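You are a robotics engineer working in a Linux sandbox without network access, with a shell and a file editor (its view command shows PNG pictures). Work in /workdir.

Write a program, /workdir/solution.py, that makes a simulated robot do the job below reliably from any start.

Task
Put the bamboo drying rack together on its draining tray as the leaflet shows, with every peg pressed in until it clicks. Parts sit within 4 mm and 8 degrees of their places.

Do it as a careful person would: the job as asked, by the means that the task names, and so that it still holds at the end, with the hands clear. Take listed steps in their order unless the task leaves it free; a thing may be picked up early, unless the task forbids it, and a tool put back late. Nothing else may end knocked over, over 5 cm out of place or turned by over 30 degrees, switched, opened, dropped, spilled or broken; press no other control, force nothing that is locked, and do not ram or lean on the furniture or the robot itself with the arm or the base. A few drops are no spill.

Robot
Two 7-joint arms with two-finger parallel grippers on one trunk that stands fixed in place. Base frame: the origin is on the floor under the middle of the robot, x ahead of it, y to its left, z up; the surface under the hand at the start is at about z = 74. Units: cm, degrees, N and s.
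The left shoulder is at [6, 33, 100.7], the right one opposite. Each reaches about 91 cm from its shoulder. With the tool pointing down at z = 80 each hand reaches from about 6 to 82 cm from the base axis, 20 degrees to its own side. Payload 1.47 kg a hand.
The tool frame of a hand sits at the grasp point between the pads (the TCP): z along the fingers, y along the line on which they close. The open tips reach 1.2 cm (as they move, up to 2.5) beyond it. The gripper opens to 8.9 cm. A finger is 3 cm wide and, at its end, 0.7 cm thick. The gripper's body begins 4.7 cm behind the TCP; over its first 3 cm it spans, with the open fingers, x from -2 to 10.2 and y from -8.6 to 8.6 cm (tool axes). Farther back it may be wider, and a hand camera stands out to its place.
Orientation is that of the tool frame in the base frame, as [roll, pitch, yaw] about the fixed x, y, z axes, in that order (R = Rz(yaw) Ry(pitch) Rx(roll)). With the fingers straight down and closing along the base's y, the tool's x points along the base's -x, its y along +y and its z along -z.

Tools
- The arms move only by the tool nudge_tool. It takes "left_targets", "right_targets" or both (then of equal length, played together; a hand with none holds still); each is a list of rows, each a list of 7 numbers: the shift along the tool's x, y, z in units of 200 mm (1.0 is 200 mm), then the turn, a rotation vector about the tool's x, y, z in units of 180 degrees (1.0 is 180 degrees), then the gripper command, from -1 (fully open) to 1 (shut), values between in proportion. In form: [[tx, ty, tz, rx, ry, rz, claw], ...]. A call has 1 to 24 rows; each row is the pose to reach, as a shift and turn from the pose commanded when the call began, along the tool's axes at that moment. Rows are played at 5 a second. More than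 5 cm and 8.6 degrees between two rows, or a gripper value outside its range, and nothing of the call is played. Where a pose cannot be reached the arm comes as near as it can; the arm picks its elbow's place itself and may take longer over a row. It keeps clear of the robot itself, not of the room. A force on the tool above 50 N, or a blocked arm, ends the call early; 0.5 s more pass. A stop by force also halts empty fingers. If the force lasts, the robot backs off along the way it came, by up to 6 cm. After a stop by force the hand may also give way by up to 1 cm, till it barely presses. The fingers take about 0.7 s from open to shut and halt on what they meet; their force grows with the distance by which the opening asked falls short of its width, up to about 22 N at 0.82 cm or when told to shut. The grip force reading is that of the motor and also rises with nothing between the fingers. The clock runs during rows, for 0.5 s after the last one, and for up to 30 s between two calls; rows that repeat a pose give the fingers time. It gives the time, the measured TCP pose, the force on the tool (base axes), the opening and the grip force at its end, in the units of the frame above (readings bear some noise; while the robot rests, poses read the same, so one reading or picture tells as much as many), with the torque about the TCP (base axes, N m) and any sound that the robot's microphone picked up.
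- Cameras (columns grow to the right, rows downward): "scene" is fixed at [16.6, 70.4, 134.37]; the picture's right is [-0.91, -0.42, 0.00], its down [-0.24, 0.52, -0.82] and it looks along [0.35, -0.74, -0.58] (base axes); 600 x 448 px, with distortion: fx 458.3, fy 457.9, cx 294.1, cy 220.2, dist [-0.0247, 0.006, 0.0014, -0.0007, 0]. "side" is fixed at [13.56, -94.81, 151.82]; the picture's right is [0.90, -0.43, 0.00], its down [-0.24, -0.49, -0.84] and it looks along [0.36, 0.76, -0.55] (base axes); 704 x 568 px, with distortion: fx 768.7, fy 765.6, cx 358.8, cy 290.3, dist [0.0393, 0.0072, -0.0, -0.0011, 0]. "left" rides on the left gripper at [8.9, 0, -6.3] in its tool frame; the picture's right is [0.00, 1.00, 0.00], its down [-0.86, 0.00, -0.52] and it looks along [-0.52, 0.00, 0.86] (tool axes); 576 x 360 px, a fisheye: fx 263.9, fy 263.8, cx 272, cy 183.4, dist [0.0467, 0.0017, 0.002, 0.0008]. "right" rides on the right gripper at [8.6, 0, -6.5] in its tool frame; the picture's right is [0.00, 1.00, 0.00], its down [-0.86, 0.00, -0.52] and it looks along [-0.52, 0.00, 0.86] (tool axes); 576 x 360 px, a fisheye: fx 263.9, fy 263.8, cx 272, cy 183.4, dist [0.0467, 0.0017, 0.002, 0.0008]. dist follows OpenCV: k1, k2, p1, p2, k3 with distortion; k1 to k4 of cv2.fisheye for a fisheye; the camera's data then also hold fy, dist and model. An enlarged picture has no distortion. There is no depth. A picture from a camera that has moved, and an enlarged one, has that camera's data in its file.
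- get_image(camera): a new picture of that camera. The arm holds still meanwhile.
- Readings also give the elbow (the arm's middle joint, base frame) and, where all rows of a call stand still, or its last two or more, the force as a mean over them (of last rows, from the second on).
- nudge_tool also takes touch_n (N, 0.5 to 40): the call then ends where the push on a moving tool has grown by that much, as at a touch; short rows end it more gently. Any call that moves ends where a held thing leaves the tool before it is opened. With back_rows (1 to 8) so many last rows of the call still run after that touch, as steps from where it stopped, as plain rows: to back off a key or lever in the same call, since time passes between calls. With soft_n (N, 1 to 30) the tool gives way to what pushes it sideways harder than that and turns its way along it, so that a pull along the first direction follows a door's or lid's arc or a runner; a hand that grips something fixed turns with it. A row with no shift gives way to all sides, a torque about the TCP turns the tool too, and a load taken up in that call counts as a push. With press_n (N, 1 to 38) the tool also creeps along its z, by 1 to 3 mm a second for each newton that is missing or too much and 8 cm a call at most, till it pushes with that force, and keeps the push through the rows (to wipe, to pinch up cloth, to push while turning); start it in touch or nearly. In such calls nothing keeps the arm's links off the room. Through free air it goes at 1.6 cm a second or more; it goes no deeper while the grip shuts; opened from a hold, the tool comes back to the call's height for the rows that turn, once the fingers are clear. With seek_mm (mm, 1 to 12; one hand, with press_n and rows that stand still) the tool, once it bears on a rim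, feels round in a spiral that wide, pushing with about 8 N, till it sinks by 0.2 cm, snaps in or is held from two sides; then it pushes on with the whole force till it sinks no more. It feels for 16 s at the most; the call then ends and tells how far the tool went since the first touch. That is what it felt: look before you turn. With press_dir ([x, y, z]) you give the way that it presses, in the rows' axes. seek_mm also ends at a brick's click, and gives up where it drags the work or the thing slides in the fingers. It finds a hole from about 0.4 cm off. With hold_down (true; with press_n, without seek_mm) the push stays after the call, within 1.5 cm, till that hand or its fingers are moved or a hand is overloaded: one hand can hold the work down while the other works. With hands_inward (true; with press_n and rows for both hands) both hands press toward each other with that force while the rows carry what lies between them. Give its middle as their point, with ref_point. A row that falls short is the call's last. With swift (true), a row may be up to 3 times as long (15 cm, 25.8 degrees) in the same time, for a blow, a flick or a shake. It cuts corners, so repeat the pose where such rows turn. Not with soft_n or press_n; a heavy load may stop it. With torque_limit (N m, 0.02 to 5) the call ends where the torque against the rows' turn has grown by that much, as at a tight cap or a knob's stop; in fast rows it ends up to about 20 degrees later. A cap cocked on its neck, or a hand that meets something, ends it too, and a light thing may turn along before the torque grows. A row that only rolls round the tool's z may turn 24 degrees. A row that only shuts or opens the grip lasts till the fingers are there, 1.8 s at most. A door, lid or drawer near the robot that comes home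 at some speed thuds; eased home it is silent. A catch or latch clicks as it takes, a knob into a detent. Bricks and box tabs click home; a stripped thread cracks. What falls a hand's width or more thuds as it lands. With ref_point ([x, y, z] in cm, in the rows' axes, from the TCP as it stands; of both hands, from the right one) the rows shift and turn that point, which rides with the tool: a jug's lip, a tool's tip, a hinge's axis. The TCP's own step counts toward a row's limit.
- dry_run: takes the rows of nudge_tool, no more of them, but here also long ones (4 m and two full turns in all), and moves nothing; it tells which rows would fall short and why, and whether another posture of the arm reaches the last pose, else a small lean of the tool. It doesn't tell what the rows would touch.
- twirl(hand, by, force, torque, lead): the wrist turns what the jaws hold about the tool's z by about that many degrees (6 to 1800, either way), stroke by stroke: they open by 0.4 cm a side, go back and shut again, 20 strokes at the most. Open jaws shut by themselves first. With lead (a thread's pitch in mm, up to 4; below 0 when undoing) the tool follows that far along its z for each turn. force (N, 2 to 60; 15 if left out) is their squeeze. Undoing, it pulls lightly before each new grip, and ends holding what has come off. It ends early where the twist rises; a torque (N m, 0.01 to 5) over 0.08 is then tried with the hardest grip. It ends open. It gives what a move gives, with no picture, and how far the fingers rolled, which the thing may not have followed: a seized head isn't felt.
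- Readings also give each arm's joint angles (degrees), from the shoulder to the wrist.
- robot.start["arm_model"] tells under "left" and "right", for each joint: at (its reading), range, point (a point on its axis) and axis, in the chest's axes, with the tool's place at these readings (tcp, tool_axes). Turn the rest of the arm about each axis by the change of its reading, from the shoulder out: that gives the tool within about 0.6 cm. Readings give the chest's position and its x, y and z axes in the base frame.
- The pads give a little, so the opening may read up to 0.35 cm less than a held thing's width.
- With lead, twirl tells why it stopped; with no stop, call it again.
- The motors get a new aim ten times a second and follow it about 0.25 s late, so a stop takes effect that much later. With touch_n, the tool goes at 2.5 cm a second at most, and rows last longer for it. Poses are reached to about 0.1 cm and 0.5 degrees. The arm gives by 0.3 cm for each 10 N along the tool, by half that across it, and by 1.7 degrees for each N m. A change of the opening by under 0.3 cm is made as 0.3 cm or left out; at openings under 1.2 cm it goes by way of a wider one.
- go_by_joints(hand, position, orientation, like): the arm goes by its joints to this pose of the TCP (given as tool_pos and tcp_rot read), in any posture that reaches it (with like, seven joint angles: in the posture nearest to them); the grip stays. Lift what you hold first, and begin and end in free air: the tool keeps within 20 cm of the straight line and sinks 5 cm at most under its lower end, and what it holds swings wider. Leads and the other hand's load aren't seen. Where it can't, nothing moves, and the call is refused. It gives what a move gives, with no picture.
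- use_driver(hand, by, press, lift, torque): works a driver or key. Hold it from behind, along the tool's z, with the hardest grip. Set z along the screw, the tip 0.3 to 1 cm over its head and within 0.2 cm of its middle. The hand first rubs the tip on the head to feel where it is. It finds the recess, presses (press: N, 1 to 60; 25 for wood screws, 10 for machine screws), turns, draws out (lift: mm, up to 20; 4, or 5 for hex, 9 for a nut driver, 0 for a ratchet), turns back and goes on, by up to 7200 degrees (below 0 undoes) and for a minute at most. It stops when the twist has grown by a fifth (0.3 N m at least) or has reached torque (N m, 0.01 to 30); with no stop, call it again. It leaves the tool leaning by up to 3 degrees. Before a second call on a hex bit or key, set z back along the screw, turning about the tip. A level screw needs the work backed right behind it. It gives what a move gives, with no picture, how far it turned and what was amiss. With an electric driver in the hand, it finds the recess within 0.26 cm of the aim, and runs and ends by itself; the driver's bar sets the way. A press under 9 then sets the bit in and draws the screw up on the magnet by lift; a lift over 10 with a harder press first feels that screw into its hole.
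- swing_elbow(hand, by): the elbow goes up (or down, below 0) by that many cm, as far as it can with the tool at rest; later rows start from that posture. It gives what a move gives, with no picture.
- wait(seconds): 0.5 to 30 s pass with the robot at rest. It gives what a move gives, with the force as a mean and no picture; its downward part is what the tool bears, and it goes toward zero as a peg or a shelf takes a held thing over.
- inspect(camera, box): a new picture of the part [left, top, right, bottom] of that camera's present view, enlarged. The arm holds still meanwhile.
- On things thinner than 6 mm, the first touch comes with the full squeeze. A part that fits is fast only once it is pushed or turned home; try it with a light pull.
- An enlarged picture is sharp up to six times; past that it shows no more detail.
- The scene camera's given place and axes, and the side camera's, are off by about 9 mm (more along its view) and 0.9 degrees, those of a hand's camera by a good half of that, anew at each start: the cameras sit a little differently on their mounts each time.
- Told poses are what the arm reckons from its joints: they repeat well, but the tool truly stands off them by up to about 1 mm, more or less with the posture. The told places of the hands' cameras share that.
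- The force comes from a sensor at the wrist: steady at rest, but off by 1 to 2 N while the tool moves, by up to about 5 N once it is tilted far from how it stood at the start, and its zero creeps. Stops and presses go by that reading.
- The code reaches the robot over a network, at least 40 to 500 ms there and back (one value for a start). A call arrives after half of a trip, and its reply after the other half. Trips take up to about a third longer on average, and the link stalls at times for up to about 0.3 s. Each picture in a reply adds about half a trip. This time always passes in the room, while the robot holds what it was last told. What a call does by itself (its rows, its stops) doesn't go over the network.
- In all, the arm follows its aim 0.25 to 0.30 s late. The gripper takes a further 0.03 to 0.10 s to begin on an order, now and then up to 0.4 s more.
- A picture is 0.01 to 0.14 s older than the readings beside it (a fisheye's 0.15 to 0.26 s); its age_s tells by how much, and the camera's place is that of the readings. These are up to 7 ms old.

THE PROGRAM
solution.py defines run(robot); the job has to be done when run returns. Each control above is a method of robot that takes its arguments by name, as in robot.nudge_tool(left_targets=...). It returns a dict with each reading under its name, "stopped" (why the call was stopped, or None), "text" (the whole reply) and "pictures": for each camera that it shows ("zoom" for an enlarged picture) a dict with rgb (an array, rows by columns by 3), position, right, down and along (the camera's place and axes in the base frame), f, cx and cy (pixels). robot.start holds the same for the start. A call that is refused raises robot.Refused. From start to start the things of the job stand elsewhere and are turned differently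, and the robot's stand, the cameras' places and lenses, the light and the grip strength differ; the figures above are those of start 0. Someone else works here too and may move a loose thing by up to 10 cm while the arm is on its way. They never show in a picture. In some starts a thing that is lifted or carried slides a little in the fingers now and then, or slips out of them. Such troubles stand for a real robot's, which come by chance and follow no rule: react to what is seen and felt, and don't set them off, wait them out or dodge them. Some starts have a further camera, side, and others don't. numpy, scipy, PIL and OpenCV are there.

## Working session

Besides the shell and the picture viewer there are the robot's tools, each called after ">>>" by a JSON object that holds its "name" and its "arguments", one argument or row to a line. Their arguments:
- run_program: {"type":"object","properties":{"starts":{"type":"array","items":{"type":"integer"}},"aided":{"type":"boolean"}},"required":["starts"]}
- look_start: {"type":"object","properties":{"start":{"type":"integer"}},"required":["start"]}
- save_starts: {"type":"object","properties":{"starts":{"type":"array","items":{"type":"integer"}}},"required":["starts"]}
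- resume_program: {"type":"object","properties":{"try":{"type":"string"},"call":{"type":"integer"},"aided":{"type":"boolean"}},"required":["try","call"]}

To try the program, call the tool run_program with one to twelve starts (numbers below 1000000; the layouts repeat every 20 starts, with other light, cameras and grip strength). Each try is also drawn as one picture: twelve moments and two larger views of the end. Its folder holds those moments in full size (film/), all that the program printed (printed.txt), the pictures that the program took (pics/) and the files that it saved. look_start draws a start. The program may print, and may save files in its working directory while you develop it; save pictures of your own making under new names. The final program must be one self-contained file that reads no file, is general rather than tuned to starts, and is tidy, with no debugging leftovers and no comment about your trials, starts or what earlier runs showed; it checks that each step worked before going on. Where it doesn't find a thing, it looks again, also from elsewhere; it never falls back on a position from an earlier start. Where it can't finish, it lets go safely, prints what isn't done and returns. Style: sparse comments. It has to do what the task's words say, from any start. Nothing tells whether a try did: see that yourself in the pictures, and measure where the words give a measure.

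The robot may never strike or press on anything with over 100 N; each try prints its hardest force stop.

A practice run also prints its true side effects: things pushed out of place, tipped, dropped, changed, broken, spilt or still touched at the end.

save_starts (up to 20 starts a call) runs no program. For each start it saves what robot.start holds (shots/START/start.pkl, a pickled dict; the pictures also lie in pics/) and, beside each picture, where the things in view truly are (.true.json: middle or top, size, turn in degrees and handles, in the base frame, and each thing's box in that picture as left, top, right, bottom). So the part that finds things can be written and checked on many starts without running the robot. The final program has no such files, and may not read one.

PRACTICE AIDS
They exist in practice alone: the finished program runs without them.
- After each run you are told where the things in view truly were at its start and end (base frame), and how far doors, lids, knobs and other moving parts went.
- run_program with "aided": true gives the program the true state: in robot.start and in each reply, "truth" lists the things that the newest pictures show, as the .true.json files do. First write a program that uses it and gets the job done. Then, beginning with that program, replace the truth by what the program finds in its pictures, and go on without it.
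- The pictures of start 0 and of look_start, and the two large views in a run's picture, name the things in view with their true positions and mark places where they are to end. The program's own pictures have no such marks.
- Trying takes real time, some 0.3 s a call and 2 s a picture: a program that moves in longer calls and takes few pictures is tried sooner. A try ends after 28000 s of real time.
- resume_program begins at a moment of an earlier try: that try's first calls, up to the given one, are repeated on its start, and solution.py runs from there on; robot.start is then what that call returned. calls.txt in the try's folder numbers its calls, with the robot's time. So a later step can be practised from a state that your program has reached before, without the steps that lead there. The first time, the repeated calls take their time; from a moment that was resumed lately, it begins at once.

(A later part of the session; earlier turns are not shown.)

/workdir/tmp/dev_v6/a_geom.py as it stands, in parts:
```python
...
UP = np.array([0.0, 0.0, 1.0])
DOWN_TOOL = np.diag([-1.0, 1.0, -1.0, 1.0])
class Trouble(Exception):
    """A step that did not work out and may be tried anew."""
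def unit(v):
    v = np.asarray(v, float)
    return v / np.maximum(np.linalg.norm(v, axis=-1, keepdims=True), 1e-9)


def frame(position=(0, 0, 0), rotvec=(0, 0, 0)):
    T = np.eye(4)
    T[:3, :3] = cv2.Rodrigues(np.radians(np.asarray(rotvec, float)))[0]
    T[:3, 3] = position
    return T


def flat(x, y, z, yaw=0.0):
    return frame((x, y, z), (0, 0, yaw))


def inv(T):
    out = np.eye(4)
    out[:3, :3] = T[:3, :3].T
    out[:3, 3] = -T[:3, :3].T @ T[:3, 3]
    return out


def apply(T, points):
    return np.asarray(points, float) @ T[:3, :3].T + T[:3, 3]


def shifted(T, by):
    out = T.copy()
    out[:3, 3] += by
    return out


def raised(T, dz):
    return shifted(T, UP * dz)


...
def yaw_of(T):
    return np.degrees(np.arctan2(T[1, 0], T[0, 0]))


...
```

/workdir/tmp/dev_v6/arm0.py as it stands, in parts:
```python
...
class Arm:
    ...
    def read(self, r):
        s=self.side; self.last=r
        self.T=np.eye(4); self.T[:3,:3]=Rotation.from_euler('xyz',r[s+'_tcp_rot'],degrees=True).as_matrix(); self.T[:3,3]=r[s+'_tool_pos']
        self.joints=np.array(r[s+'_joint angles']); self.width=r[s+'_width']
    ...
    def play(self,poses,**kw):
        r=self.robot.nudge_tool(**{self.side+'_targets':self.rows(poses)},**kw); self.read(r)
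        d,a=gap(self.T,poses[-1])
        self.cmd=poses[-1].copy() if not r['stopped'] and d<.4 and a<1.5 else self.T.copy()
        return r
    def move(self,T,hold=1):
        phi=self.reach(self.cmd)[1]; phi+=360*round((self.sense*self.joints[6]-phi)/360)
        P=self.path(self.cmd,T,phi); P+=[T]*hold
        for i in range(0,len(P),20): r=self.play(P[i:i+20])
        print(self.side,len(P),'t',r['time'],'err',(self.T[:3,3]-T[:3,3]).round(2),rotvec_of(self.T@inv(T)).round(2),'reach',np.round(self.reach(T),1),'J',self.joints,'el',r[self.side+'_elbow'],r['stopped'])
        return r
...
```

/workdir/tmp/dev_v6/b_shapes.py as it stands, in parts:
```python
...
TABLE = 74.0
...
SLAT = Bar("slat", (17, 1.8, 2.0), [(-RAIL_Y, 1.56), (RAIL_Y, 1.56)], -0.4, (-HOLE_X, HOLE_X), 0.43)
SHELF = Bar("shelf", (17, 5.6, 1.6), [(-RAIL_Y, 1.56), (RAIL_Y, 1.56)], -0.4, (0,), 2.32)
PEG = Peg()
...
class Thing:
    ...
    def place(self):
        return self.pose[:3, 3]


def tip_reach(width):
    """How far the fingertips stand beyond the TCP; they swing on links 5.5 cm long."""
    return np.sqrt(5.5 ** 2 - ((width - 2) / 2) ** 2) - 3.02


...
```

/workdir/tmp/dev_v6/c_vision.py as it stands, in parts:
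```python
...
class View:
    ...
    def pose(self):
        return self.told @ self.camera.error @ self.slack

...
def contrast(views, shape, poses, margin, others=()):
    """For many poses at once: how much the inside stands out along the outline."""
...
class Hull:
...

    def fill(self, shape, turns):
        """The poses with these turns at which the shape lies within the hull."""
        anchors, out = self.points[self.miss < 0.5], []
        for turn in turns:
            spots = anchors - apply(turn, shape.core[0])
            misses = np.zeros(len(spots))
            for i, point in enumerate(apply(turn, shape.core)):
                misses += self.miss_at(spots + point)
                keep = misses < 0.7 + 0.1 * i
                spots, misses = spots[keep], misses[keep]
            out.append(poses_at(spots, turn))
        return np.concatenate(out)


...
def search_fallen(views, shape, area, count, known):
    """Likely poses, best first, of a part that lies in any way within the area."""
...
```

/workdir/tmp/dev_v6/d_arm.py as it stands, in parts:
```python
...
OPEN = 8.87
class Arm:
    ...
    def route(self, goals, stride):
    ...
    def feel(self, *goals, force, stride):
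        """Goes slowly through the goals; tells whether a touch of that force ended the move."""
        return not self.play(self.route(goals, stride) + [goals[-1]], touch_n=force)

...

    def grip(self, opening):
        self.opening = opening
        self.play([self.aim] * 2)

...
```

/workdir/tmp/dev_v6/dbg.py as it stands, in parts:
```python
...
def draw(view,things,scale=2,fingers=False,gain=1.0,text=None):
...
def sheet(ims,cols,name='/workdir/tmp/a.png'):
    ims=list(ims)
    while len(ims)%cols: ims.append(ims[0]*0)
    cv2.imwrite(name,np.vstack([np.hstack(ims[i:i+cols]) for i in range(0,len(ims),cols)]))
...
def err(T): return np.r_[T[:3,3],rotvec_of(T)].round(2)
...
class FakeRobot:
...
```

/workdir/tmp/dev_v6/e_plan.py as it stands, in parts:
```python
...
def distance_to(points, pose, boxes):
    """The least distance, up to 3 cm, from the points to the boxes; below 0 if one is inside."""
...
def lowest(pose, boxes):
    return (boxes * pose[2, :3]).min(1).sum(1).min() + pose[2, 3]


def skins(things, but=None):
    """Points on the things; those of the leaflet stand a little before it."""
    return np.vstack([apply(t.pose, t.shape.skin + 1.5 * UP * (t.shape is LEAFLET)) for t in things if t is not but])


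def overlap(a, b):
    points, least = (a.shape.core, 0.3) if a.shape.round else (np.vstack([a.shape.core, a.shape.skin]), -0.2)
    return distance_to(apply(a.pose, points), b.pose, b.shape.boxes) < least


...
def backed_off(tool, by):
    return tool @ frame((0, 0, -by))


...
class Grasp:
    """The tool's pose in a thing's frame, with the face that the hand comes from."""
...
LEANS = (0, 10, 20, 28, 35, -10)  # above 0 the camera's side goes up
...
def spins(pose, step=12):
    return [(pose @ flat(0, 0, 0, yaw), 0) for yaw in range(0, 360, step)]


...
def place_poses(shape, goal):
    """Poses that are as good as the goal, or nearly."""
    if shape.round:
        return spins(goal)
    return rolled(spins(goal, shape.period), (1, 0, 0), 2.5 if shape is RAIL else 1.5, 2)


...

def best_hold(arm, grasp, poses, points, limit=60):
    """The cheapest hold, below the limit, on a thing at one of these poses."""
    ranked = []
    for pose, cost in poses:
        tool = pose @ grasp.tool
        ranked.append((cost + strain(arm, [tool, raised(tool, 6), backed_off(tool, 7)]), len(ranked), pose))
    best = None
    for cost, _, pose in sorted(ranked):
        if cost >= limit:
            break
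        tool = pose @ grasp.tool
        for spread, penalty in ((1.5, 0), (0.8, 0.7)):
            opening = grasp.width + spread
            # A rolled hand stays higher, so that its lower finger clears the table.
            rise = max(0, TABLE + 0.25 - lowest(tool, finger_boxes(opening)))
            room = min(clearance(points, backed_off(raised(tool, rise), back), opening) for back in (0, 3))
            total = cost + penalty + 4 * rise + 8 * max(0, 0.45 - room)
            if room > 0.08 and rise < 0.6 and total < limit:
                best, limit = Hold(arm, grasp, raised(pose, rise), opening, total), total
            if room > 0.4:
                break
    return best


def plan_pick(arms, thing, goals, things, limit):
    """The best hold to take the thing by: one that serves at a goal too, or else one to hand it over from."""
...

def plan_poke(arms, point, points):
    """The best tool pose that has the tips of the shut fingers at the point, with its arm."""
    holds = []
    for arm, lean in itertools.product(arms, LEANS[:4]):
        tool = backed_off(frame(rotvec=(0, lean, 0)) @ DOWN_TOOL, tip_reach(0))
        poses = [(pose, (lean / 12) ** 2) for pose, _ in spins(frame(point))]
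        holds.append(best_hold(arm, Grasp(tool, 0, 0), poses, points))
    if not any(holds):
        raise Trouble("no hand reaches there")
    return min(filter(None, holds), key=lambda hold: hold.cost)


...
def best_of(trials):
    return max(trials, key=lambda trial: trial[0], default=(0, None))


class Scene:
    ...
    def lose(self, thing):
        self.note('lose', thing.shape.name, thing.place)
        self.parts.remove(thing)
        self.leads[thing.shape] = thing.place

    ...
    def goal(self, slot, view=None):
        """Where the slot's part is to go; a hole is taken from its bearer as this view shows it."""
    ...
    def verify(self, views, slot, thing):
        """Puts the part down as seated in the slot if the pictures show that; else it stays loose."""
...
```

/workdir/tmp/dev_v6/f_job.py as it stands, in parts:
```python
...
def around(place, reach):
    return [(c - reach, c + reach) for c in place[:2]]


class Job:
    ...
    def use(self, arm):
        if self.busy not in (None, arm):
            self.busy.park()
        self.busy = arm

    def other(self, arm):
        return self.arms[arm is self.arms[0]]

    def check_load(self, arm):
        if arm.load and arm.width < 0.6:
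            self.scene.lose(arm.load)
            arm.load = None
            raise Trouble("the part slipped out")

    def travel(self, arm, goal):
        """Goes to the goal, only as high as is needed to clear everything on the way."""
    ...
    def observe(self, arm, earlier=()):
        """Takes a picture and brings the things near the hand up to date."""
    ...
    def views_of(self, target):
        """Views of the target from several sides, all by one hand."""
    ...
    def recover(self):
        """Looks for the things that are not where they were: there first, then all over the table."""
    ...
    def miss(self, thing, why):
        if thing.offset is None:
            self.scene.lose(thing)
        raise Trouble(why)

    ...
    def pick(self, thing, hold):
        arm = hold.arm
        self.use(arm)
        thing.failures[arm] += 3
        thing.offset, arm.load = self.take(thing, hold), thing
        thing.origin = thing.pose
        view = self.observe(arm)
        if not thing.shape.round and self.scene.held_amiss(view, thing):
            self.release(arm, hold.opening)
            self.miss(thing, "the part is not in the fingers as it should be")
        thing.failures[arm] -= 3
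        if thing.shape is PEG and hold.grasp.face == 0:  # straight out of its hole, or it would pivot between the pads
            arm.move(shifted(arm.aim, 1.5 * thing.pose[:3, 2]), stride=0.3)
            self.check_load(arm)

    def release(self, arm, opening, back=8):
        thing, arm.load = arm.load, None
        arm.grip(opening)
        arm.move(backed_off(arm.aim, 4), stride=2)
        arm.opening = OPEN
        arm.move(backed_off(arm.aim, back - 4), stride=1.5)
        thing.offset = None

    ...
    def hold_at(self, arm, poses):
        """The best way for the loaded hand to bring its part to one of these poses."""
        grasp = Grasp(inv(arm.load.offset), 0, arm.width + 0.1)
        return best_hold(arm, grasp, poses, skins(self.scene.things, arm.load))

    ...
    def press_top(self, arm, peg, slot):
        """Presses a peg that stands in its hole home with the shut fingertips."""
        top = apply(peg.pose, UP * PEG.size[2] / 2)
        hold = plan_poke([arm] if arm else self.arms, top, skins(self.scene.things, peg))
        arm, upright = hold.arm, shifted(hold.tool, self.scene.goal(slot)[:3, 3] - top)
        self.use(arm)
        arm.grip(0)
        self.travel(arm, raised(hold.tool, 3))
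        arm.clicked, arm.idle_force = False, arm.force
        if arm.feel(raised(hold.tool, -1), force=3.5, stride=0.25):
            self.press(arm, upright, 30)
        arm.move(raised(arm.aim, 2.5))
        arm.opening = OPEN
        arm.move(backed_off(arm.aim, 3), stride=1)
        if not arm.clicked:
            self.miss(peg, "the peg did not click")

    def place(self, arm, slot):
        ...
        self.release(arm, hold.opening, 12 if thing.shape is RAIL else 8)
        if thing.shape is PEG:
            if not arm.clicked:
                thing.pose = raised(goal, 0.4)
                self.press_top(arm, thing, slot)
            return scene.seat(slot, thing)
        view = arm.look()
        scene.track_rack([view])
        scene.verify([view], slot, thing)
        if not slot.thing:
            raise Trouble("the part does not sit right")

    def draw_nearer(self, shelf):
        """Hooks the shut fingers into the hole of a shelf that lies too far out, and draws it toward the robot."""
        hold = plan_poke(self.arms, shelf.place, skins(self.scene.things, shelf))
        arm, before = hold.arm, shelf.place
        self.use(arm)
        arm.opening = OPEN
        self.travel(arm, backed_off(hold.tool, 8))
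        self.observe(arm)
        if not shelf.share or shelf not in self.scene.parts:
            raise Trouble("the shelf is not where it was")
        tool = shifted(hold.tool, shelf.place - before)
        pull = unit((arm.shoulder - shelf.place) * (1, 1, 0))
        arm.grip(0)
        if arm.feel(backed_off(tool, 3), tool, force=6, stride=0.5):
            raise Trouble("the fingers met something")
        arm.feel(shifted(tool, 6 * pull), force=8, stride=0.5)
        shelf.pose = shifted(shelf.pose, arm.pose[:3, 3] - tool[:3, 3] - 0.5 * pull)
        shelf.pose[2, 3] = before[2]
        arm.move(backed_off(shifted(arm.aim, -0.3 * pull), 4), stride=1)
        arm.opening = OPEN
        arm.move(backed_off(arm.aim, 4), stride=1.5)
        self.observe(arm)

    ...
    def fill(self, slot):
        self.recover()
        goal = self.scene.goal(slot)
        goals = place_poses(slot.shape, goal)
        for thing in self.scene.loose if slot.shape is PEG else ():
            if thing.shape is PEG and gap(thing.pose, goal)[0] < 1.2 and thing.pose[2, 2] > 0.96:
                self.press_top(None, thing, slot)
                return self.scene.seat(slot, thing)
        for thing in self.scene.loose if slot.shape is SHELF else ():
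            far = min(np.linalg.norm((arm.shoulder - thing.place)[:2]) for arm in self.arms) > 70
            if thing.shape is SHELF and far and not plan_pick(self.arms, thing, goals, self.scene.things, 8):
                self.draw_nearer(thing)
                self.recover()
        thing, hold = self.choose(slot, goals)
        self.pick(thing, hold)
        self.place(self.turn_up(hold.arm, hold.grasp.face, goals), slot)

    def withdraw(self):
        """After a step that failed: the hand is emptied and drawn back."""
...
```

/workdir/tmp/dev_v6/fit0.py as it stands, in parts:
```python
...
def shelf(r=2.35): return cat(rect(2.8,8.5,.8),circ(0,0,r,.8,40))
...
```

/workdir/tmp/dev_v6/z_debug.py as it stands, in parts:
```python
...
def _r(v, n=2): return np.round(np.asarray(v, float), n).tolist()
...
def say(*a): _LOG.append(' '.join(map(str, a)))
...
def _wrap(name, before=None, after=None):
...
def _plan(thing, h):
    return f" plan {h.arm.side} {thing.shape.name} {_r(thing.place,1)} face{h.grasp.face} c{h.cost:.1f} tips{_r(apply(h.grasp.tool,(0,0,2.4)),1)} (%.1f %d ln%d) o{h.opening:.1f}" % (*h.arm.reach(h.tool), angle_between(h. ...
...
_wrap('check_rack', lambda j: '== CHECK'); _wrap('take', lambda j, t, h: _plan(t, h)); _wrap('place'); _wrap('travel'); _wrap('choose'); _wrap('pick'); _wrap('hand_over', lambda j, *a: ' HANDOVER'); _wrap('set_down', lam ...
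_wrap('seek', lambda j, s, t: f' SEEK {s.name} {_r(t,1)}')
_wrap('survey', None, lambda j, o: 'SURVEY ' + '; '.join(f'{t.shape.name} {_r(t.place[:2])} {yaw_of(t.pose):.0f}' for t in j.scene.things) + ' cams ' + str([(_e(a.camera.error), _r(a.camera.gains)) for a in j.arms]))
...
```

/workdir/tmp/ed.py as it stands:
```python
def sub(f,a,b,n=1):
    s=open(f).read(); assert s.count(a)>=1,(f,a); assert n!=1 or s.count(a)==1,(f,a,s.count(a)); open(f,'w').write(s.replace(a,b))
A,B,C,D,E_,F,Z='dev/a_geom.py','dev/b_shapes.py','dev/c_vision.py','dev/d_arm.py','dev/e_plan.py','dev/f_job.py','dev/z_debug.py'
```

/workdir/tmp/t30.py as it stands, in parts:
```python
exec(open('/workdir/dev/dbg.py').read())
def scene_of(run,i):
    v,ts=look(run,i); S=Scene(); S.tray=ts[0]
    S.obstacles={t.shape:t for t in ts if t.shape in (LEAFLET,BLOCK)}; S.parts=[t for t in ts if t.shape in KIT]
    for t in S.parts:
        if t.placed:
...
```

```bash
cd /workdir; python - <<'E'
exec(open('tmp/ed.py').read())
sub(F,'''        if thing.shape is PEG and hold.grasp.face == 0:  # straight out of its hole, or it would pivot between the pads
            arm.move(shifted(arm.aim, 1.5 * thing.pose[:3, 2]), stride=0.3)
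            self.check_load(arm)
''','')
sub(E_,'''def plan_poke(arms, point, points):
    """The best tool pose that has the tips of the shut fingers at the point, with its arm."""
    holds = []
    for arm, lean in itertools.product(arms, LEANS[:4]):
        tool = backed_off(frame(rotvec=(0, lean, 0)) @ DOWN_TOOL, tip_reach(0))
        poses = [(pose, (lean / 12) ** 2) for pose, _ in spins(frame(point))]
        holds.append(best_hold(arm, Grasp(tool, 0, 0), poses, points))
    if not any(holds):
        raise Trouble("no hand reaches there")
    return min(filter(None, holds), key=lambda hold: hold.cost)
''','''def plan_poke(arms, spots, points):
    """The best way for a hand to have the tips of its shut fingers at one of these poses, if there is any."""
    holds = []
    for arm, lean in itertools.product(arms, LEANS[:4]):
        tool = backed_off(frame(rotvec=(0, lean, 0)) @ DOWN_TOOL, tip_reach(0))
        poses = [(spot, (lean / 12) ** 2) for spot, _ in spots]
        holds.append(best_hold(arm, Grasp(tool, 0, 0), poses, points, spreads=[(0, 0)]))
    return min(filter(None, holds), key=lambda hold: hold.cost, default=None)


def plan_drag(arms, thing, things):
    """Where the shut fingers go to draw a lying part along: into the shelf's hole, or on top of any other."""
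    spots = spins(frame(thing.place))
    if thing.shape is not SHELF:
        x, y, _ = thing.pose[:3, 2 if thing.shape.round else 0]
        spots = spins(flat(*thing.place[:2], 2 * thing.place[2] - TABLE, np.degrees(np.arctan2(y, x))), 180)
    return plan_poke(arms, spots, skins(things, thing))


def way_clear(thing, things):
    """The short shift over the table that gives the thing the most room and pushes no other, with the room won."""
    points = skins(things, thing)
    ways = [(0, None)]
    for heading in range(0, 360, 15):
        shifts = np.arange(0, 5.1, 0.5)[:, None] * flat(0, 0, 0, heading)[:3, 0]
        rooms = [distance_to(points, shifted(thing.pose, by), thing.shape.boxes) for by in shifts]
        ways += [(rooms[i] - rooms[0] - 0.1 * i, shifts[i]) for i in range(4, len(shifts)) if min(rooms[:i]) > rooms[0] - 0.1]
    return best_of(ways)
''')
sub(E_,'''def best_hold(arm, grasp, poses, points, limit=60):
    """The cheapest hold, below the limit, on a thing at one of these poses."""''','''def best_hold(arm, grasp, poses, points, limit=60, spreads=((1.5, 0), (0.8, 0.7))):
    """The cheapest hold, below the limit, on a thing at one of these poses; a narrow spread of the fingers costs more."""''')
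sub(E_,"for spread, penalty in ((1.5, 0), (0.8, 0.7)):","for spread, penalty in spreads:")
sub(F,'''        hold = plan_poke([arm] if arm else self.arms, top, skins(self.scene.things, peg))
''','''        hold = plan_poke([arm] if arm else self.arms, spins(frame(top)), skins(self.scene.things, peg))
        if hold is None:
            raise Trouble("no hand reaches the peg's top")
''')
s=open(F).read()
a=s.index('    def draw_nearer(self'); b=s.index('    def fill(self')
s=s[:a]+'''    def drag(self, thing, hold, by):
        """Draws a lying part over the table with the shut fingertips."""
        arm, before = hold.arm, thing.pose
        self.use(arm)
        arm.opening = OPEN
        self.travel(arm, backed_off(hold.tool, 8))
        self.observe(arm)
        if not thing.share or thing not in self.scene.parts:
            raise Trouble("the part is not where it was")
        tool, hooked = thing.pose @ inv(before) @ hold.tool, thing.shape is SHELF
        arm.grip(0)
        touched = arm.feel(backed_off(tool, 3), raised(tool, 0 if hooked else -0.5), force=4, stride=0.3)
        if touched == hooked or arm.pose[2, 3] > tool[2, 3] + 1:
            self.miss(thing, "the fingers did not find the part")
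        start = arm.pose
        if hooked:
            arm.feel(shifted(start, by), force=8, stride=0.5)
        else:
            arm.wipe(by)
        moved = (arm.pose - start)[:3, 3] * (1, 1, 0)
        thing.pose = shifted(thing.pose, moved - 0.5 * hooked * unit(by))
        arm.move(backed_off(shifted(arm.aim, -0.3 * hooked * unit(by)), 4), stride=1)
        arm.opening = OPEN
        arm.move(backed_off(arm.aim, 4), stride=1.5)
        self.observe(arm)

    def bring_within_reach(self, shelf, goals):
        """Draws a shelf that lies too far out toward the robot."""
        scene = self.scene
        far = min(np.linalg.norm((arm.shoulder - shelf.place)[:2]) for arm in self.arms) > 70
        if far and not plan_pick(self.arms, shelf, goals, scene.things, 8):
            if hold := plan_drag(self.arms, shelf, scene.things):
                self.drag(shelf, hold, 6 * unit((hold.arm.shoulder - shelf.place) * (1, 1, 0)))
                self.recover()

    def make_room(self, parts):
        """Draws one of these parts away from what lies too near for the fingers; tells whether there was one."""
        things, plans = self.scene.things, []
        for thing in parts:
            if thing.place[2] < TABLE + 2.5 and lowest(thing.pose, thing.shape.boxes) < TABLE + 0.25:
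                (won, by), hold = way_clear(thing, things), plan_drag(self.arms, thing, things)
                if won > 0.3 and hold:
                    plans.append((won - 0.1 * hold.cost, (thing, hold, by)))
        if plans:
            self.drag(*best_of(plans)[1])
        return bool(plans)

    def choose(self, slot, goals):
        """The part that is best taken for the slot, and the hold on it; one that lies in the slot comes first."""
        scene, best = self.scene, None
        parts = [thing for thing in scene.loose if thing.shape is slot.shape]
        parts = [thing for thing in parts if overlap(thing, Thing(slot.shape, goals[0][0]))] or parts
        for thing in sorted(parts, key=lambda thing: -thing.pose[2, 2]):
            hold = plan_pick(self.arms, thing, goals, scene.things, best[1].cost if best else 60)
            best = (thing, hold) if hold else best
        if best is None and not self.make_room(parts):
            scene.leads[slot.shape] = scene.tray.place
            slot.tries += 2
            for thing in parts:
                scene.lose(thing)
        if best is None:
            raise Trouble("no part for it can be gripped as it lies")
        return best

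'''+s[b:]
open(F,'w').write(s)
sub(F,'''        for thing in self.scene.loose if slot.shape is SHELF else ():
            far = min(np.linalg.norm((arm.shoulder - thing.place)[:2]) for arm in self.arms) > 70
            if thing.shape is SHELF and far and not plan_pick(self.arms, thing, goals, self.scene.things, 8):
                self.draw_nearer(thing)
                self.recover()
''','''        for thing in self.scene.loose if slot.shape is SHELF else ():
            if thing.shape is SHELF:
                self.bring_within_reach(thing, goals)
''')
sub(D,'''    def grip(self, opening):''','''    def wipe(self, by):
        """Shifts the hand slowly while it presses lightly down."""
        steps = [self.aim] * 4 + self.route([shifted(self.aim, by)], 0.3)
        self.play(steps, press_n=5, press_dir=(-self.aim[2, :3]).tolist())

    def grip(self, opening):''')
sub(F,'''        scene.verify([view], slot, thing)
        if not slot.thing:
''','''        scene.verify([view], slot, thing)
        if thing in scene.loose:  # one picture tells little about height
            views = self.views_of(thing.place)
            if thing in scene.loose:
                scene.verify(views, slot, thing)
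        if not slot.thing:
''')
sub(Z,"_wrap('seek',","_wrap('drag', lambda j, t, h, by: f' DRAG by {_r(by,1)}' + _plan(t, h), lambda j, o: ' DRAGGED')\n_wrap('seek',")
E
./build.sh dev/z_debug.py; cat > tmp/t46.py <<'E'
exec(open('/workdir/tmp/t30.py').read())
v,S=scene_of('022_start400',29)
job=Job(FakeRobot(0)); job.scene=S
for t in S.loose:
    if t.shape is SLAT:
        t0=time.time(); h=plan_drag(job.arms,t,S.things); print(err(t.pose),way_clear(t,S.things),h and (h.cost,h.arm.side,err(h.tool)),time.time()-t0)
E
python tmp/t46.py; sed -n 85,95p runs/022_start400/calls.txt
```

```text
[58.3  26.74 75.    0.    0.   95.98] (np.float64(0.15788324810824006), array([0.518, 1.932, 0.   ])) (np.float64(0.014367174829550333), 'left', array([  58.3 ,   26.74,   78.39,  133.75, -120.46,    0.  ])) 0.7289471626281738
[ 60.25   7.57  77.21  -0.38   0.13 179.88] (0, None) (np.float64(0.0), 'left', array([ 60.25,   7.57,  82.8 , 180.  ,  -0.19,   0.  ])) 0.864922285079956
[56.21 25.5  74.9  65.26 75.2  75.2 ] (np.float64(2.172684092163945), array([-3.464,  2.   ,  0.   ])) (np.float64(0.003228715398956863), 'left', array([  56.21,   25.5 ,   78.19,  135.95, -117.98,    0.  ])) 0.6564633846282959
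85 261.9 s nudge_tool
86 266.4 s nudge_tool
87 267.7 s nudge_tool
88 269.1 s nudge_tool
89 270.6 s nudge_tool
90 270.8 s get_image
91 282.5 s nudge_tool
92 284.9 s nudge_tool
93 285.1 s get_image
94 289.0 s nudge_tool
95 289.2 s get_image
```

```bash
cd /workdir; cat > tmp/crowd.py <<'E'

# ---- test: parts are pushed against each other first
_fill0 = Job.fill; _did = set()
def _push(j, t, by):
    s = j.scene; h = plan_drag(j.arms, t, s.things); say('FORCED CROWD', t.shape.name, _r(by, 1), bool(h))
    if h:
        try: j.drag(t, h, by)
        except Trouble: j.withdraw()
def _refresh(j, shape):
    for t in j.scene.loose:
        if t.shape is shape and (shape is not PEG or t.pose[2, 2] < 0.9): j.scene.lose(t)
    j.recover()
def _fill3(self, slot):
    s = self.scene
    if slot.name not in _did:
        _did.add(slot.name)
        if slot.name in ('far rail', 'slat 3'):
            ts = [t for t in s.loose if t.shape is slot.shape]
            a, b = sorted(ts, key=lambda t: t.place[0])[:2]
            n = unit(a.pose[:3, 1] * (1, 1, 0)); d = (b.place - a.place) @ n
            if abs(d) < 9 and (slot.shape is SLAT or int(s.tray.place[0] * 1e4) % 2):
                _push(self, a, n * np.sign(d) * (abs(d) - a.shape.size[1] + 0.6)); _refresh(self, slot.shape)
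        if slot.name == 'near peg of slat 4':
            thing, hold = self.choose(slot, place_poses(PEG, s.goal(slot))); self.pick(thing, hold); arm = hold.arm
            spot = apply(s.tray.pose, (5, -13.5, 0))
            pose = flat(*spot[:2], TABLE + 4.6, yaw_of(s.tray.pose) + 180) @ frame(rotvec=(0, -30, 0))
            h = self.hold_at(arm, spins(pose))
            self.travel(arm, h.tool); self.release(arm, 4); thing.pose = frame(spot); s.lose(thing); self.recover()
            for _ in range(4):
                ts = [t for t in s.loose if t.shape is PEG]
                if not ts: break
                y = apply(inv(s.tray.pose), ts[0].place)[1]
                if y > -10.9: break
                _push(self, ts[0], s.tray.pose[:3, 1] * min(3, 2 * (-10.1 - y))); _refresh(self, PEG)
    return _fill0(self, slot)
Job.fill = _fill3
E
./build.sh dev/z_debug.py tmp/crowd.py
```

```text
(no output)
```

>>> {"name": "run_program", "arguments": {
  "starts": [400,402,405,418]
}}

```text
start 400: the program ran to its end; ended at 1143 s after 416 calls; force stops 0; side effects: none; picture: runs/023_start400/film.png
truly, at the start (base frame, cm): notched rail middle [38.6, -1.6, 75.6], turned -85.0 degrees; notched rail middle [45.3, 3.5, 75.6], turned -81.0 degrees; drilled slat middle [40.7, 29.5, 75.0], turned -1.0 degrees; drilled slat middle [46.4, 28.0, 75.0], turned -3.0 degrees; drilled slat middle [52.5, 25.6, 75.0], turned 4.0 degrees; drilled slat middle [57.8, 26.6, 75.0], turned 2.0 degrees; cup shelf middle [69.3, 24.1, 74.8], turned -84.0 degrees; chopstick cup middle [76.6, -10.1, 79.0], turned -35.0 degrees; bamboo peg middle [49.9, -25.7, 79.1], turned -81.0 degrees; bamboo peg middle [50.6, -30.2, 79.1], turned -81.0 degrees; bamboo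 peg middle [54.3, -25.0, 79.1], turned -81.0 degrees; bamboo peg middle [55.0, -29.5, 79.1], turned -81.0 degrees; bamboo peg middle [58.6, -24.3, 79.1], turned -81.0 degrees; bamboo peg middle [59.3, -28.7, 79.1], turned -81.0 degrees; bamboo peg middle [62.9, -23.6, 79.1], turned -81.0 degrees; bamboo peg middle [63.7, -28.0, 79.1], turned -81.0 degrees
truly, at the end (base frame, cm): notched rail middle [54.5, 1.3, 76.0], turned -89.0 degrees; notched rail middle [66.5, 1.4, 76.0], turned -89.0 degrees; drilled slat middle [60.4, 7.5, 77.2], turned 91.0 degrees; drilled slat middle [60.5, 3.2, 77.2], turned 91.0 degrees; drilled slat middle [60.4, 11.9, 77.2], turned 91.0 degrees; drilled slat middle [60.6, -1.3, 77.2], turned 91.0 degrees; cup shelf middle [60.5, -7.5, 77.0], turned -89.0 degrees; chopstick cup middle [60.6, -7.4, 79.4], turned -65.0 degrees; bamboo peg middle [63.4, 12.0, 81.5], turned -26.0 degrees; bamboo peg middle [57.4, 11.9, 81.5], turned 70.0 degrees; bamboo peg middle [57.4, 7.5, 81.5], turned -48.0 degrees; bamboo peg middle [57.6, -1.3, 81.5], turned -23.0 degrees; bamboo peg middle [63.4, 7.6, 81.5], turned -14.0 degrees; bamboo peg middle [63.6, -1.2, 81.5], turned -49.0 degrees; bamboo peg middle [63.5, 3.2, 81.5], turned -62.0 degrees; bamboo peg middle [57.5, 3.1, 81.5], turned -50.0 degrees
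The rack is assembled.
real 1550s 2 troubles

start 402: the program ran to its end; ended at 1252 s after 465 calls; force stops 0; side effects: none; picture: runs/023_start402/film.png
truly, at the start (base frame, cm): notched rail middle [39.2, 6.4, 75.6], turned -81.0 degrees; notched rail middle [45.2, 4.1, 75.6], turned -90.0 degrees; drilled slat middle [39.7, 32.3, 75.0], turned 165.0 degrees; drilled slat middle [47.3, 35.1, 75.0], turned -6.0 degrees; drilled slat middle [52.7, 30.5, 75.0], turned 172.0 degrees; drilled slat middle [57.4, 32.1, 75.0], turned 0.0 degrees; cup shelf middle [69.6, 32.4, 74.8], turned 127.0 degrees; chopstick cup middle [64.8, -19.0, 79.0], turned -107.0 degrees; bamboo peg middle [40.0, -18.2, 79.1], turned -76.0 degrees; bamboo peg middle [41.1, -22.6, 79.1], turned -76.0 degrees; bamboo peg middle [44.3, -17.2, 79.1], turned -76.0 degrees; bamboo peg middle [45.4, -21.5, 79.1], turned -76.0 degrees; bamboo peg middle [48.6, -16.1, 79.1], turned -76.0 degrees; bamboo peg middle [49.6, -20.5, 79.1], turned -76.0 degrees; bamboo peg middle [52.9, -15.1, 79.1], turned -76.0 degrees; bamboo peg middle [53.9, -19.5, 79.1], turned -76.0 degrees
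truly, at the end (base frame, cm): notched rail middle [55.2, 6.4, 76.0], turned -87.0 degrees; notched rail middle [67.2, 7.0, 76.0], turned -87.0 degrees; drilled slat middle [60.7, 17.3, 77.2], turned 93.0 degrees; drilled slat middle [61.0, 12.9, 77.2], turned -87.0 degrees; drilled slat middle [61.1, 8.5, 77.2], turned 93.0 degrees; drilled slat middle [61.4, 4.1, 77.2], turned 93.0 degrees; cup shelf middle [61.7, -2.1, 77.0], turned 93.0 degrees; chopstick cup middle [61.9, -2.1, 79.4], turned -99.0 degrees; bamboo peg middle [58.4, 4.0, 81.5], turned -156.0 degrees; bamboo peg middle [58.1, 8.4, 81.5], turned 75.0 degrees; bamboo peg middle [64.1, 8.7, 81.5], turned 3.0 degrees; bamboo peg middle [64.4, 4.2, 81.5], turned -46.0 degrees; bamboo peg middle [57.7, 17.1, 81.5], turned 5.0 degrees; bamboo peg middle [64.0, 13.0, 81.5], turned -44.0 degrees; bamboo peg middle [63.7, 17.4, 81.5], turned -8.0 degrees; bamboo peg middle [58.0, 12.7, 81.5], turned 63.0 degrees
The rack is assembled.
real 1681s 1 troubles

start 405: the program ran to its end; ended at 1418 s after 488 calls; force stops 0; side effects: none; picture: runs/023_start405/film.png
truly, at the start (base frame, cm): notched rail middle [39.2, 8.3, 75.6], turned -96.0 degrees; notched rail middle [46.0, 7.1, 75.6], turned -95.0 degrees; drilled slat middle [38.9, 32.9, 75.0], turned -10.0 degrees; drilled slat middle [45.8, 35.5, 75.0], turned -1.0 degrees; drilled slat middle [50.9, 34.7, 75.0], turned 8.0 degrees; drilled slat middle [57.5, 34.2, 75.0], turned 11.0 degrees; cup shelf middle [65.0, 32.0, 74.8], turned -2.0 degrees; chopstick cup middle [75.6, -22.5, 79.0], turned 148.0 degrees; bamboo peg middle [40.9, -16.8, 79.1], turned -83.0 degrees; bamboo peg middle [41.4, -21.3, 79.1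], turned -83.0 degrees; bamboo peg middle [45.2, -16.3, 79.1], turned -83.0 degrees; bamboo peg middle [45.7, -20.8, 79.1], turned -83.0 degrees; bamboo peg middle [49.6, -15.8, 79.1], turned -83.0 degrees; bamboo peg middle [50.1, -20.3, 79.1], turned -83.0 degrees; bamboo peg middle [54.0, -15.3, 79.1], turned -83.0 degrees; bamboo peg middle [54.5, -19.8, 79.1], turned -83.0 degrees
truly, at the end (base frame, cm): notched rail middle [67.2, 6.7, 76.0], turned -88.0 degrees; notched rail middle [55.2, 6.3, 76.0], turned -88.0 degrees; drilled slat middle [60.8, 17.1, 77.2], turned -88.0 degrees; drilled slat middle [61.1, 8.3, 77.2], turned 92.0 degrees; drilled slat middle [61.2, 3.9, 77.2], turned 92.0 degrees; drilled slat middle [60.9, 12.7, 77.2], turned 92.0 degrees; cup shelf middle [61.6, -2.3, 77.0], turned -88.0 degrees; chopstick cup middle [61.6, -2.4, 79.4], turned 120.0 degrees; bamboo peg middle [64.2, 4.0, 81.5], turned -64.0 degrees; bamboo peg middle [58.2, 3.8, 81.5], turned -30.0 degrees; bamboo peg middle [57.9, 12.6, 81.5], turned 43.0 degrees; bamboo peg middle [64.1, 8.4, 81.5], turned 8.0 degrees; bamboo peg middle [63.9, 12.8, 81.5], turned -51.0 degrees; bamboo peg middle [58.1, 8.2, 81.6], turned 57.0 degrees; bamboo peg middle [63.8, 17.2, 81.5], turned -51.0 degrees; bamboo peg middle [57.8, 17.0, 81.5], turned 9.0 degrees
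The rack is assembled.
real 1865s 2 troubles

start 418: the program ran to its end; ended at 1252 s after 442 calls; force stops 0; side effects: none; picture: runs/023_start418/film.png
truly, at the start (base frame, cm): notched rail middle [49.4, -13.3, 75.6], turned -92.0 degrees; notched rail middle [55.1, -9.9, 75.6], turned -82.0 degrees; drilled slat middle [48.1, 21.4, 75.0], turned -4.0 degrees; drilled slat middle [54.0, 19.7, 75.0], turned 2.0 degrees; drilled slat middle [61.2, 17.7, 75.0], turned -8.0 degrees; drilled slat middle [68.2, 17.8, 75.0], turned 169.0 degrees; cup shelf middle [77.7, 17.2, 74.8], turned 12.0 degrees; chopstick cup middle [76.9, -32.3, 79.0], turned 138.0 degrees; bamboo peg middle [51.9, -30.2, 79.1], turned -90.0 degrees; bamboo peg middle [51.8, -34.7, 79.1], turned -90.0 degrees; bamboo peg middle [56.3, -30.2, 79.1], turned -90.0 degrees; bamboo peg middle [56.2, -34.7, 79.1], turned -90.0 degrees; bamboo peg middle [60.7, -30.2, 79.1], turned -90.0 degrees; bamboo peg middle [60.6, -34.7, 79.1], turned -90.0 degrees; bamboo peg middle [65.1, -30.3, 79.1], turned -90.0 degrees; bamboo peg middle [65.0, -34.8, 79.1], turned -90.0 degrees
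truly, at the end (base frame, cm): notched rail middle [76.2, -8.3, 76.0], turned -90.0 degrees; notched rail middle [64.2, -8.4, 76.0], turned -90.0 degrees; drilled slat middle [70.1, -2.1, 77.2], turned 90.0 degrees; drilled slat middle [70.1, 2.3, 77.2], turned 90.0 degrees; drilled slat middle [70.2, -6.5, 77.2], turned 90.0 degrees; drilled slat middle [70.2, -10.9, 77.2], turned -90.0 degrees; cup shelf middle [70.2, -17.1, 77.0], turned 90.0 degrees; chopstick cup middle [70.3, -17.2, 79.4], turned 96.0 degrees; bamboo peg middle [67.1, -2.1, 81.5], turned -49.0 degrees; bamboo peg middle [67.3, -11.0, 81.6], turned -64.0 degrees; bamboo peg middle [73.2, -10.9, 81.5], turned -12.0 degrees; bamboo peg middle [67.1, 2.3, 81.5], turned 0.0 degrees; bamboo peg middle [73.2, -6.5, 81.5], turned -60.0 degrees; bamboo peg middle [67.2, -6.5, 81.5], turned -73.0 degrees; bamboo peg middle [73.1, 2.3, 81.5], turned -24.0 degrees; bamboo peg middle [73.1, -2.1, 81.5], turned -48.0 degrees
The rack is assembled.
real 1711s 4 troubles
```

```bash
cd /workdir; for s in 400 402 405 418; do echo "### $s"; grep -E "FORCED|DRAG|TROUBLE|found|SEEK|press_n|HANDOVER|^== (far rail|slat 3|near peg of slat 4)" runs/023_start$s/log.txt | sed -E 's/ J\[[^]]*\]//; s/, / /g' | awk '/SURVEY/{next} {print substr($0,1,170)}' | tail -n +17; done
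```

```text
### 400
== far rail
TROUBLE in travel: the part slipped out
== far rail
 SEEK rail [61.5 0.8 84.1]
   found rail [57.34 0.17 76.46 -2.24 -1.24 -89.17] 0.95
TROUBLE in travel: the part slipped out
 SEEK slat [44.9 24.9 80.7]
   found slat [40.99 29.4 75.0 0.0 0.0 102.1] 0.98
== slat 3
 SEEK peg [46.6 -3.6 74.0]
   found peg [45.06 -6.16 74.64 60.18 -74.64 60.18] 0.99
FORCED CROWD peg [3.0 -0.0 -0.0] True
 DRAG by [3.0 -0.0 -0.0] plan right peg [45.1 -6.2 74.6] face0 c0.0 tips[0.0 0.0 -0.0] (25.0 43 ln0) o0.0
  #294 t724 r 15r {'press_n': 5} p[48.08 -6.28 76.42] F[-0.2 0.0 -0.3] w0.0 g22 
 DRAGGED
 SEEK peg [48.0 -6.3 74.6]
   found peg [45.53 -6.19 74.64 60.18 -74.64 60.18] 0.98
FORCED CROWD peg [3.0 -0.0 -0.0] True
 DRAG by [3.0 -0.0 -0.0] plan right peg [45.5 -6.2 74.6] face0 c0.0 tips[0.0 0.0 -0.0] (24.7 43 ln0) o0.0
  #312 t792 r 15r {'press_n': 5} p[48.6 -6.38 76.49] F[0.1 -0.1 -0.5] w0.0 g18 
 DRAGGED
 SEEK peg [48.5 -6.3 74.6]
   found peg [46.26 -6.24 74.64 60.25 -74.6 60.25] 0.99
FORCED CROWD peg [3.0 -0.0 -0.0] True
 DRAG by [3.0 -0.0 -0.0] plan right peg [46.3 -6.2 74.6] face0 c0.0 tips[0.0 0.0 -0.0] (24.1 44 ln0) o0.0
  #330 t859 r 15r {'press_n': 5} p[49.17 -6.4 76.8] F[-4.6 -0.9 2.7] w0.0 g21 
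 DRAGGED
 SEEK peg [49.1 -6.4 74.6]
   found peg [47.19 -6.28 74.64 60.25 -74.6 60.25] 0.96
FORCED CROWD peg [3.0 -0.0 -0.0] True
 DRAG by [3.0 -0.0 -0.0] plan right peg [47.2 -6.3 74.6] face0 c0.0 tips[0.0 0.0 -0.0] (23.3 44 ln0) o0.0
  #348 t929 r 14r {'press_n': 5} p[49.73 -6.31 77.01] F[-14.5 -4.0 12.4] w0.0 g21 
 DRAGGED
 SEEK peg [48.3 -5.6 74.6]
   found peg [48.09 -6.37 74.64 60.21 -74.63 60.21] 0.97
== near peg of slat 4
 HANDOVER
### 402
FORCED CROWD rail [4.7 0.7 0.0] True
 DRAG by [4.7 0.7 0.0] plan left rail [39.2 6.2 75.6] face0 c0.0 tips[0.0 0.0 -0.0] (29.7 -42 ln0) o0.0
  #26 t96 l 20r {'press_n': 5} p[43.92 6.87 78.27] F[0.3 -0.2 0.2] w0.0 g20 
 DRAGGED
 SEEK rail [45.1 3.9 75.6]
   found rail [45.16 3.97 75.6 0.0 0.0 -89.68] 0.92
   found rail [39.87 6.4 74.7 -73.91 61.53 -61.53] 0.94
== far rail
 HANDOVER
 SEEK slat [57.4 31.9 75.0]
   found slat [57.33 31.96 75.0 0.0 0.0 90.02] 0.99
FORCED CROWD slat [3.2 -0.4 -0.0] True
 DRAG by [3.2 -0.4 -0.0] plan left slat [52.6 30.4 75.0] face0 c0.1 tips[0.0 0.0 -0.0] (25.7 85 ln0) o0.0
TROUBLE in drag: the fingers did not find the part
 SEEK slat [57.3 32.0 75.0]
   found slat [57.32 31.97 75.0 0.0 0.0 90.01] 0.99
   found slat [42.62 30.66 75.0 0.0 0.0 81.1] 0.99
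== slat 3
 SEEK peg [46.6 1.3 74.0]
   found peg [45.39 -1.58 74.64 63.5 -72.8 63.5] 0.98
FORCED CROWD peg [3.0 -0.0 0.0] True
 DRAG by [3.0 -0.0 0.0] plan left peg [45.4 -1.6 74.6] face0 c0.0 tips[0.0 0.0 -0.0] (20.0 -56 ln0) o0.0
  #341 t809 l 14r {'press_n': 5} p[48.45 -1.31 76.92] F[-0.1 0.0 0.0] w0.0 g20 
 DRAGGED
 SEEK peg [46.7 -0.1 74.6]
   found peg [46.5 -1.57 74.64 63.69 -72.69 63.69] 0.96
FORCED CROWD peg [3.0 -0.0 -0.0] True
 DRAG by [3.0 -0.0 -0.0] plan left peg [46.5 -1.6 74.6] face0 c0.0 tips[0.0 0.0 -0.0] (19.2 -57 ln0) o0.0
  #359 t879 l 15r {'press_n': 5} p[49.57 -1.57 77.05] F[-2.8 0.8 4.2] w0.0 g19 
 DRAGGED
 SEEK peg [49.5 -1.6 74.6]
   found peg [47.65 -1.67 74.64 63.5 -72.8 63.5] 0.94
FORCED CROWD peg [3.0 -0.0 -0.0] True
 DRAG by [3.0 -0.0 -0.0] plan left peg [47.7 -1.7 74.6] face0 c0.0 tips[0.0 0.0 -0.0] (18.2 -58 ln0) o0.0
  #377 t958 l 14r {'press_n': 5} p[50.45 -1.78 77.43] F[-6.1 0.3 6.0] w0.0 g20 
 DRAGGED
 SEEK peg [50.4 -1.8 74.6]
   found peg [48.64 -1.76 74.64 64.47 -72.23 64.47] 0.93
FORCED CROWD peg [3.0 0.1 -0.0] True
 DRAG by [3.0 0.1 -0.0] plan left peg [48.6 -1.8 74.6] face0 c0.0 tips[0.0 0.0 -0.0] (17.4 -57 ln0) o0.0
  #395 t1039 l 15r {'press_n': 5} p[51.23 -1.85 77.44] F[-8.5 -0.4 4.7] w0.0 g20 
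 DRAGGED
 SEEK peg [49.7 -0.6 74.6]
   found peg [49.62 -1.91 74.64 64.01 -72.5 64.01] 0.96
== near peg of slat 4
 HANDOVER
### 405
FORCED CROWD rail [6.0 -0.7 0.0] True
 DRAG by [6.0 -0.7 0.0] plan left rail [39.3 8.4 75.6] face0 c0.0 tips[0.0 0.0 -0.0] (30.9 -59 ln0) o0.0
  #28 t99 l 13r {'press_n': 5} p[41.89 8.07 79.3] F[0.0 -0.3 0.0] w0.0 g23 
  #29 t102 l 12r {'press_n': 5} p[45.32 7.6 77.19] F[-0.4 -0.2 -0.1] w0.0 g22 
 DRAGGED
 SEEK rail [46.0 7.1 75.6]
   found rail [47.64 7.01 74.7 -67.37 72.18 -72.18] 0.98
   found rail [39.89 8.32 74.7 -67.06 72.64 -72.64] 0.98
== far rail
 HANDOVER
 HANDOVER
FORCED CROWD slat [4.0 -0.1 -0.0] True
 DRAG by [4.0 -0.1 -0.0] plan left slat [45.8 35.7 75.0] face0 c0.1 tips[0.0 0.0 -0.0] (32.6 84 ln0) o0.0
  #128 t381 l 18r {'press_n': 5} p[49.91 35.54 78.44] F[-2.2 -0.1 4.0] w0.0 g21 
 DRAGGED
 SEEK slat [49.3 35.4 75.0]
   found slat [51.32 34.85 75.0 0.0 0.0 95.9] 0.83
   found slat [49.27 35.5 75.0 0.0 0.0 95.08] 0.97
== slat 3
 DRAG by [3.0 0.0 0.0] plan left slat [51.3 34.9 75.0] face0 c0.8 tips[0.0 0.0 -0.0] (27.1 -86 ln0) o0.0
  #146 t442 l 14r {'press_n': 5} p[54.3 34.92 78.44] F[-3.1 -0.3 5.8] w0.0 g22 
 DRAGGED
TROUBLE in choose: no part for it can be gripped as it lies
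== slat 3
 SEEK peg [46.6 1.4 74.0]
   found peg [45.59 -0.75 74.64 64.44 -72.25 64.44] 0.98
FORCED CROWD peg [3.0 -0.0 0.0] True
 DRAG by [3.0 -0.0 0.0] plan left peg [45.6 -0.8 74.6] face0 c0.0 tips[0.0 0.0 -0.0] (20.4 -56 ln0) o0.0
  #334 t857 l 15r {'press_n': 5} p[48.87 -0.51 76.8] F[0.2 -0.5 0.3] w0.0 g20 
 DRAGGED
 SEEK peg [48.8 -0.6 74.6]
   found peg [46.71 -0.78 74.64 64.6 -72.15 64.6] 0.97
FORCED CROWD peg [3.0 0.0 -0.0] True
 DRAG by [3.0 0.0 -0.0] plan left peg [46.7 -0.8 74.6] face0 c0.0 tips[0.0 0.0 -0.0] (19.6 -56 ln0) o0.0
  #352 t937 l 15r {'press_n': 5} p[49.37 -0.58 77.04] F[-8.3 3.3 7.8] w0.0 g22 
 DRAGGED
 SEEK peg [47.9 0.7 74.6]
   found peg [47.68 -0.81 74.64 64.61 -72.15 64.61] 0.98
FORCED CROWD peg [3.0 0.0 -0.0] True
 DRAG by [3.0 0.0 -0.0] plan left peg [47.7 -0.8 74.6] face0 c0.0 tips[0.0 0.0 -0.0] (18.8 -57 ln0) o0.0
  #370 t1019 l 14r {'press_n': 5} p[50.38 -0.77 77.04] F[-4.0 -1.0 2.6] w0.0 g22 
 DRAGGED
 SEEK peg [50.3 -0.8 74.6]
   found peg [48.62 -0.86 74.64 64.39 -72.28 64.39] 0.98
FORCED CROWD peg [3.0 0.0 0.0] True
 DRAG by [3.0 0.0 0.0] plan left peg [48.6 -0.9 74.6] face0 c0.0 tips[0.0 0.0 -0.0] (18.0 -58 ln0) o0.0
  #388 t1101 l 15r {'press_n': 5} p[51.15 -0.86 77.46] F[-6.7 -2.0 3.6] w0.0 g23 
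 DRAGGED
 SEEK peg [49.7 0.0 74.6]
   found peg [49.62 -0.94 74.64 64.61 -72.15 64.61] 0.97
== near peg of slat 4
TROUBLE in take: the fingers did not close on the part
== near peg of slat 4
 SEEK peg [49.5 -1.0 74.7]
   found peg [45.11 1.95 74.64 66.33 -71.12 66.33] 0.99
 HANDOVER
### 418
== far rail
FORCED CROWD slat [5.7 -0.8 -0.0] True
 DRAG by [5.7 -0.8 -0.0] plan left slat [60.9 17.7 75.0] face0 c0.0 tips[0.0 0.0 -0.0] (15.5 -82 ln0) o0.0
  #98 t306 l 24r {'press_n': 5} p[66.88 17.0 78.43] F[-2.5 0.0 4.7] w0.0 g22 
 DRAGGED
 SEEK slat [66.6 17.1 75.0]
   found slat [66.58 17.02 75.0 0.0 -0.0 -93.99] 0.76
   found slat [68.6 17.79 75.0 -0.0 0.0 -95.37] 0.88
== slat 3
 DRAG by [-2.9 0.8 0.0] plan left slat [66.6 17.0 75.0] face0 c1.1 tips[0.0 0.0 -0.0] (9.8 -79 ln0) o0.0
  #116 t383 l 15r {'press_n': 5} p[64.05 17.75 78.44] F[2.1 -0.8 4.6] w0.0 g22 
 DRAGGED
TROUBLE in choose: no part for it can be gripped as it lies
== slat 3
 SEEK peg [56.5 -13.4 74.0]
   found peg [54.05 -15.26 74.64 56.27 -76.66 56.27] 0.96
FORCED CROWD peg [3.0 0.0 -0.0] True
 DRAG by [3.0 0.0 -0.0] plan right peg [54.1 -15.3 74.6] face0 c0.0 tips[0.0 0.0 -0.0] (21.3 52 ln0) o0.0
  #316 t811 r 15r {'press_n': 5} p[57.05 -15.38 76.72] F[0.1 0.4 -0.2] w0.0 g22 
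 DRAGGED
 SEEK peg [57.1 -15.4 74.6]
   found peg [54.86 -15.33 74.85 52.67 -70.05 59.96] 0.83
FORCED CROWD peg [3.0 0.0 -0.0] True
 DRAG by [3.0 0.0 -0.0] plan right peg [54.9 -15.3 74.8] face0 c0.0 tips[0.0 0.0 -0.0] (20.5 53 ln0) o0.0
TROUBLE in drag: the fingers did not find the part
 SEEK peg [54.8 -15.5 74.8]
   found peg [54.81 -15.39 75.0 59.02 -79.75 55.08] 0.93
FORCED CROWD peg [3.0 0.0 0.0] True
 DRAG by [3.0 0.0 0.0] plan right peg [54.8 -15.4 75.0] face0 c0.0 tips[0.0 0.0 -0.0] (20.6 53 ln0) o0.0
TROUBLE in drag: the fingers did not find the part
 SEEK peg [54.9 -15.3 75.0]
   found peg [54.84 -15.37 75.0 58.9 -79.84 54.95] 0.92
FORCED CROWD peg [3.0 0.0 0.0] True
 DRAG by [3.0 0.0 0.0] plan right peg [54.8 -15.4 75.0] face0 c0.0 tips[0.0 0.0 -0.0] (20.5 52 ln0) o0.0
TROUBLE in drag: the fingers did not find the part
 SEEK peg [54.8 -15.4 75.0]
   found peg [54.82 -15.36 75.01 57.65 -78.22 55.69] 0.93
== near peg of slat 4
 HANDOVER
```

```bash
cd /workdir; python - <<'E'
exec(open('tmp/ed.py').read())
sub(E_,'''        spots = spins(flat(*thing.place[:2], 2 * thing.place[2] - TABLE, np.degrees(np.arctan2(y, x))), 180)''','''        height = thing.shape.size[np.abs(thing.pose[2, :3]).argmax()]
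        spots = spins(flat(*(thing.place + UP * height / 2), np.degrees(np.arctan2(y, x))), 180)''')
E
cat > tmp/t47.py <<'E'
exec(open('/workdir/tmp/t30.py').read())
run='021_start303'; L=[61,62,63,64]
vs=[scene_of(run,i)[0] for i in L]; S=scene_of(run,L[-1])[1]
area=around(np.array([66,10,0.]),17)
t=time.time(); poses=search_fallen(vs,SHELF,area,8,S.things); print(time.time()-t)
for p in poses: print(err(p), contrast(vs,SHELF,p[None],0.35,S.things))
sheet([draw(v,S.things+[Thing(SHELF,poses[0])] if poses else S.things,1) for v in vs],2)
E
OMP_NUM_THREADS=1 python tmp/t47.py; grep -h "SEEK shelf" runs/021_start303/log.txt | head -2; grep -o "cup shelf middle[^;]*" runs/021_start303/*.txt | tail -2; ls runs/021_start303
```

```text
44.37196731567383
[69.23 12.83 77.35 47.54 89.2  80.23] [0.529]
[ 68.96  12.7   77.3  -78.23  53.   -53.  ] [0.519]
[ 69.23  12.85  77.67 -67.69  62.56 -37.37] [0.479]
[68.93 13.13 75.85 47.54 89.2  80.23] [0.46]
[ 71.52  13.6   75.23 -60.82 -84.66  89.37] [0.414]
[ 68.52  14.2   76.75 -74.33  55.67 -42.77] [0.406]
[ 69.15  12.93  79.43 -75.87  55.08 -48.67] [0.397]
[ 75.02   3.3   80.03 -80.74  44.56 -37.79] [0.396]
 SEEK shelf [66.2, 10.2, 80.6]
 SEEK shelf [70.2, 1.3, 74.0]
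calls.txt
film
film.png
log.txt
looks.pkl
pics
printed.txt
solution.py
```

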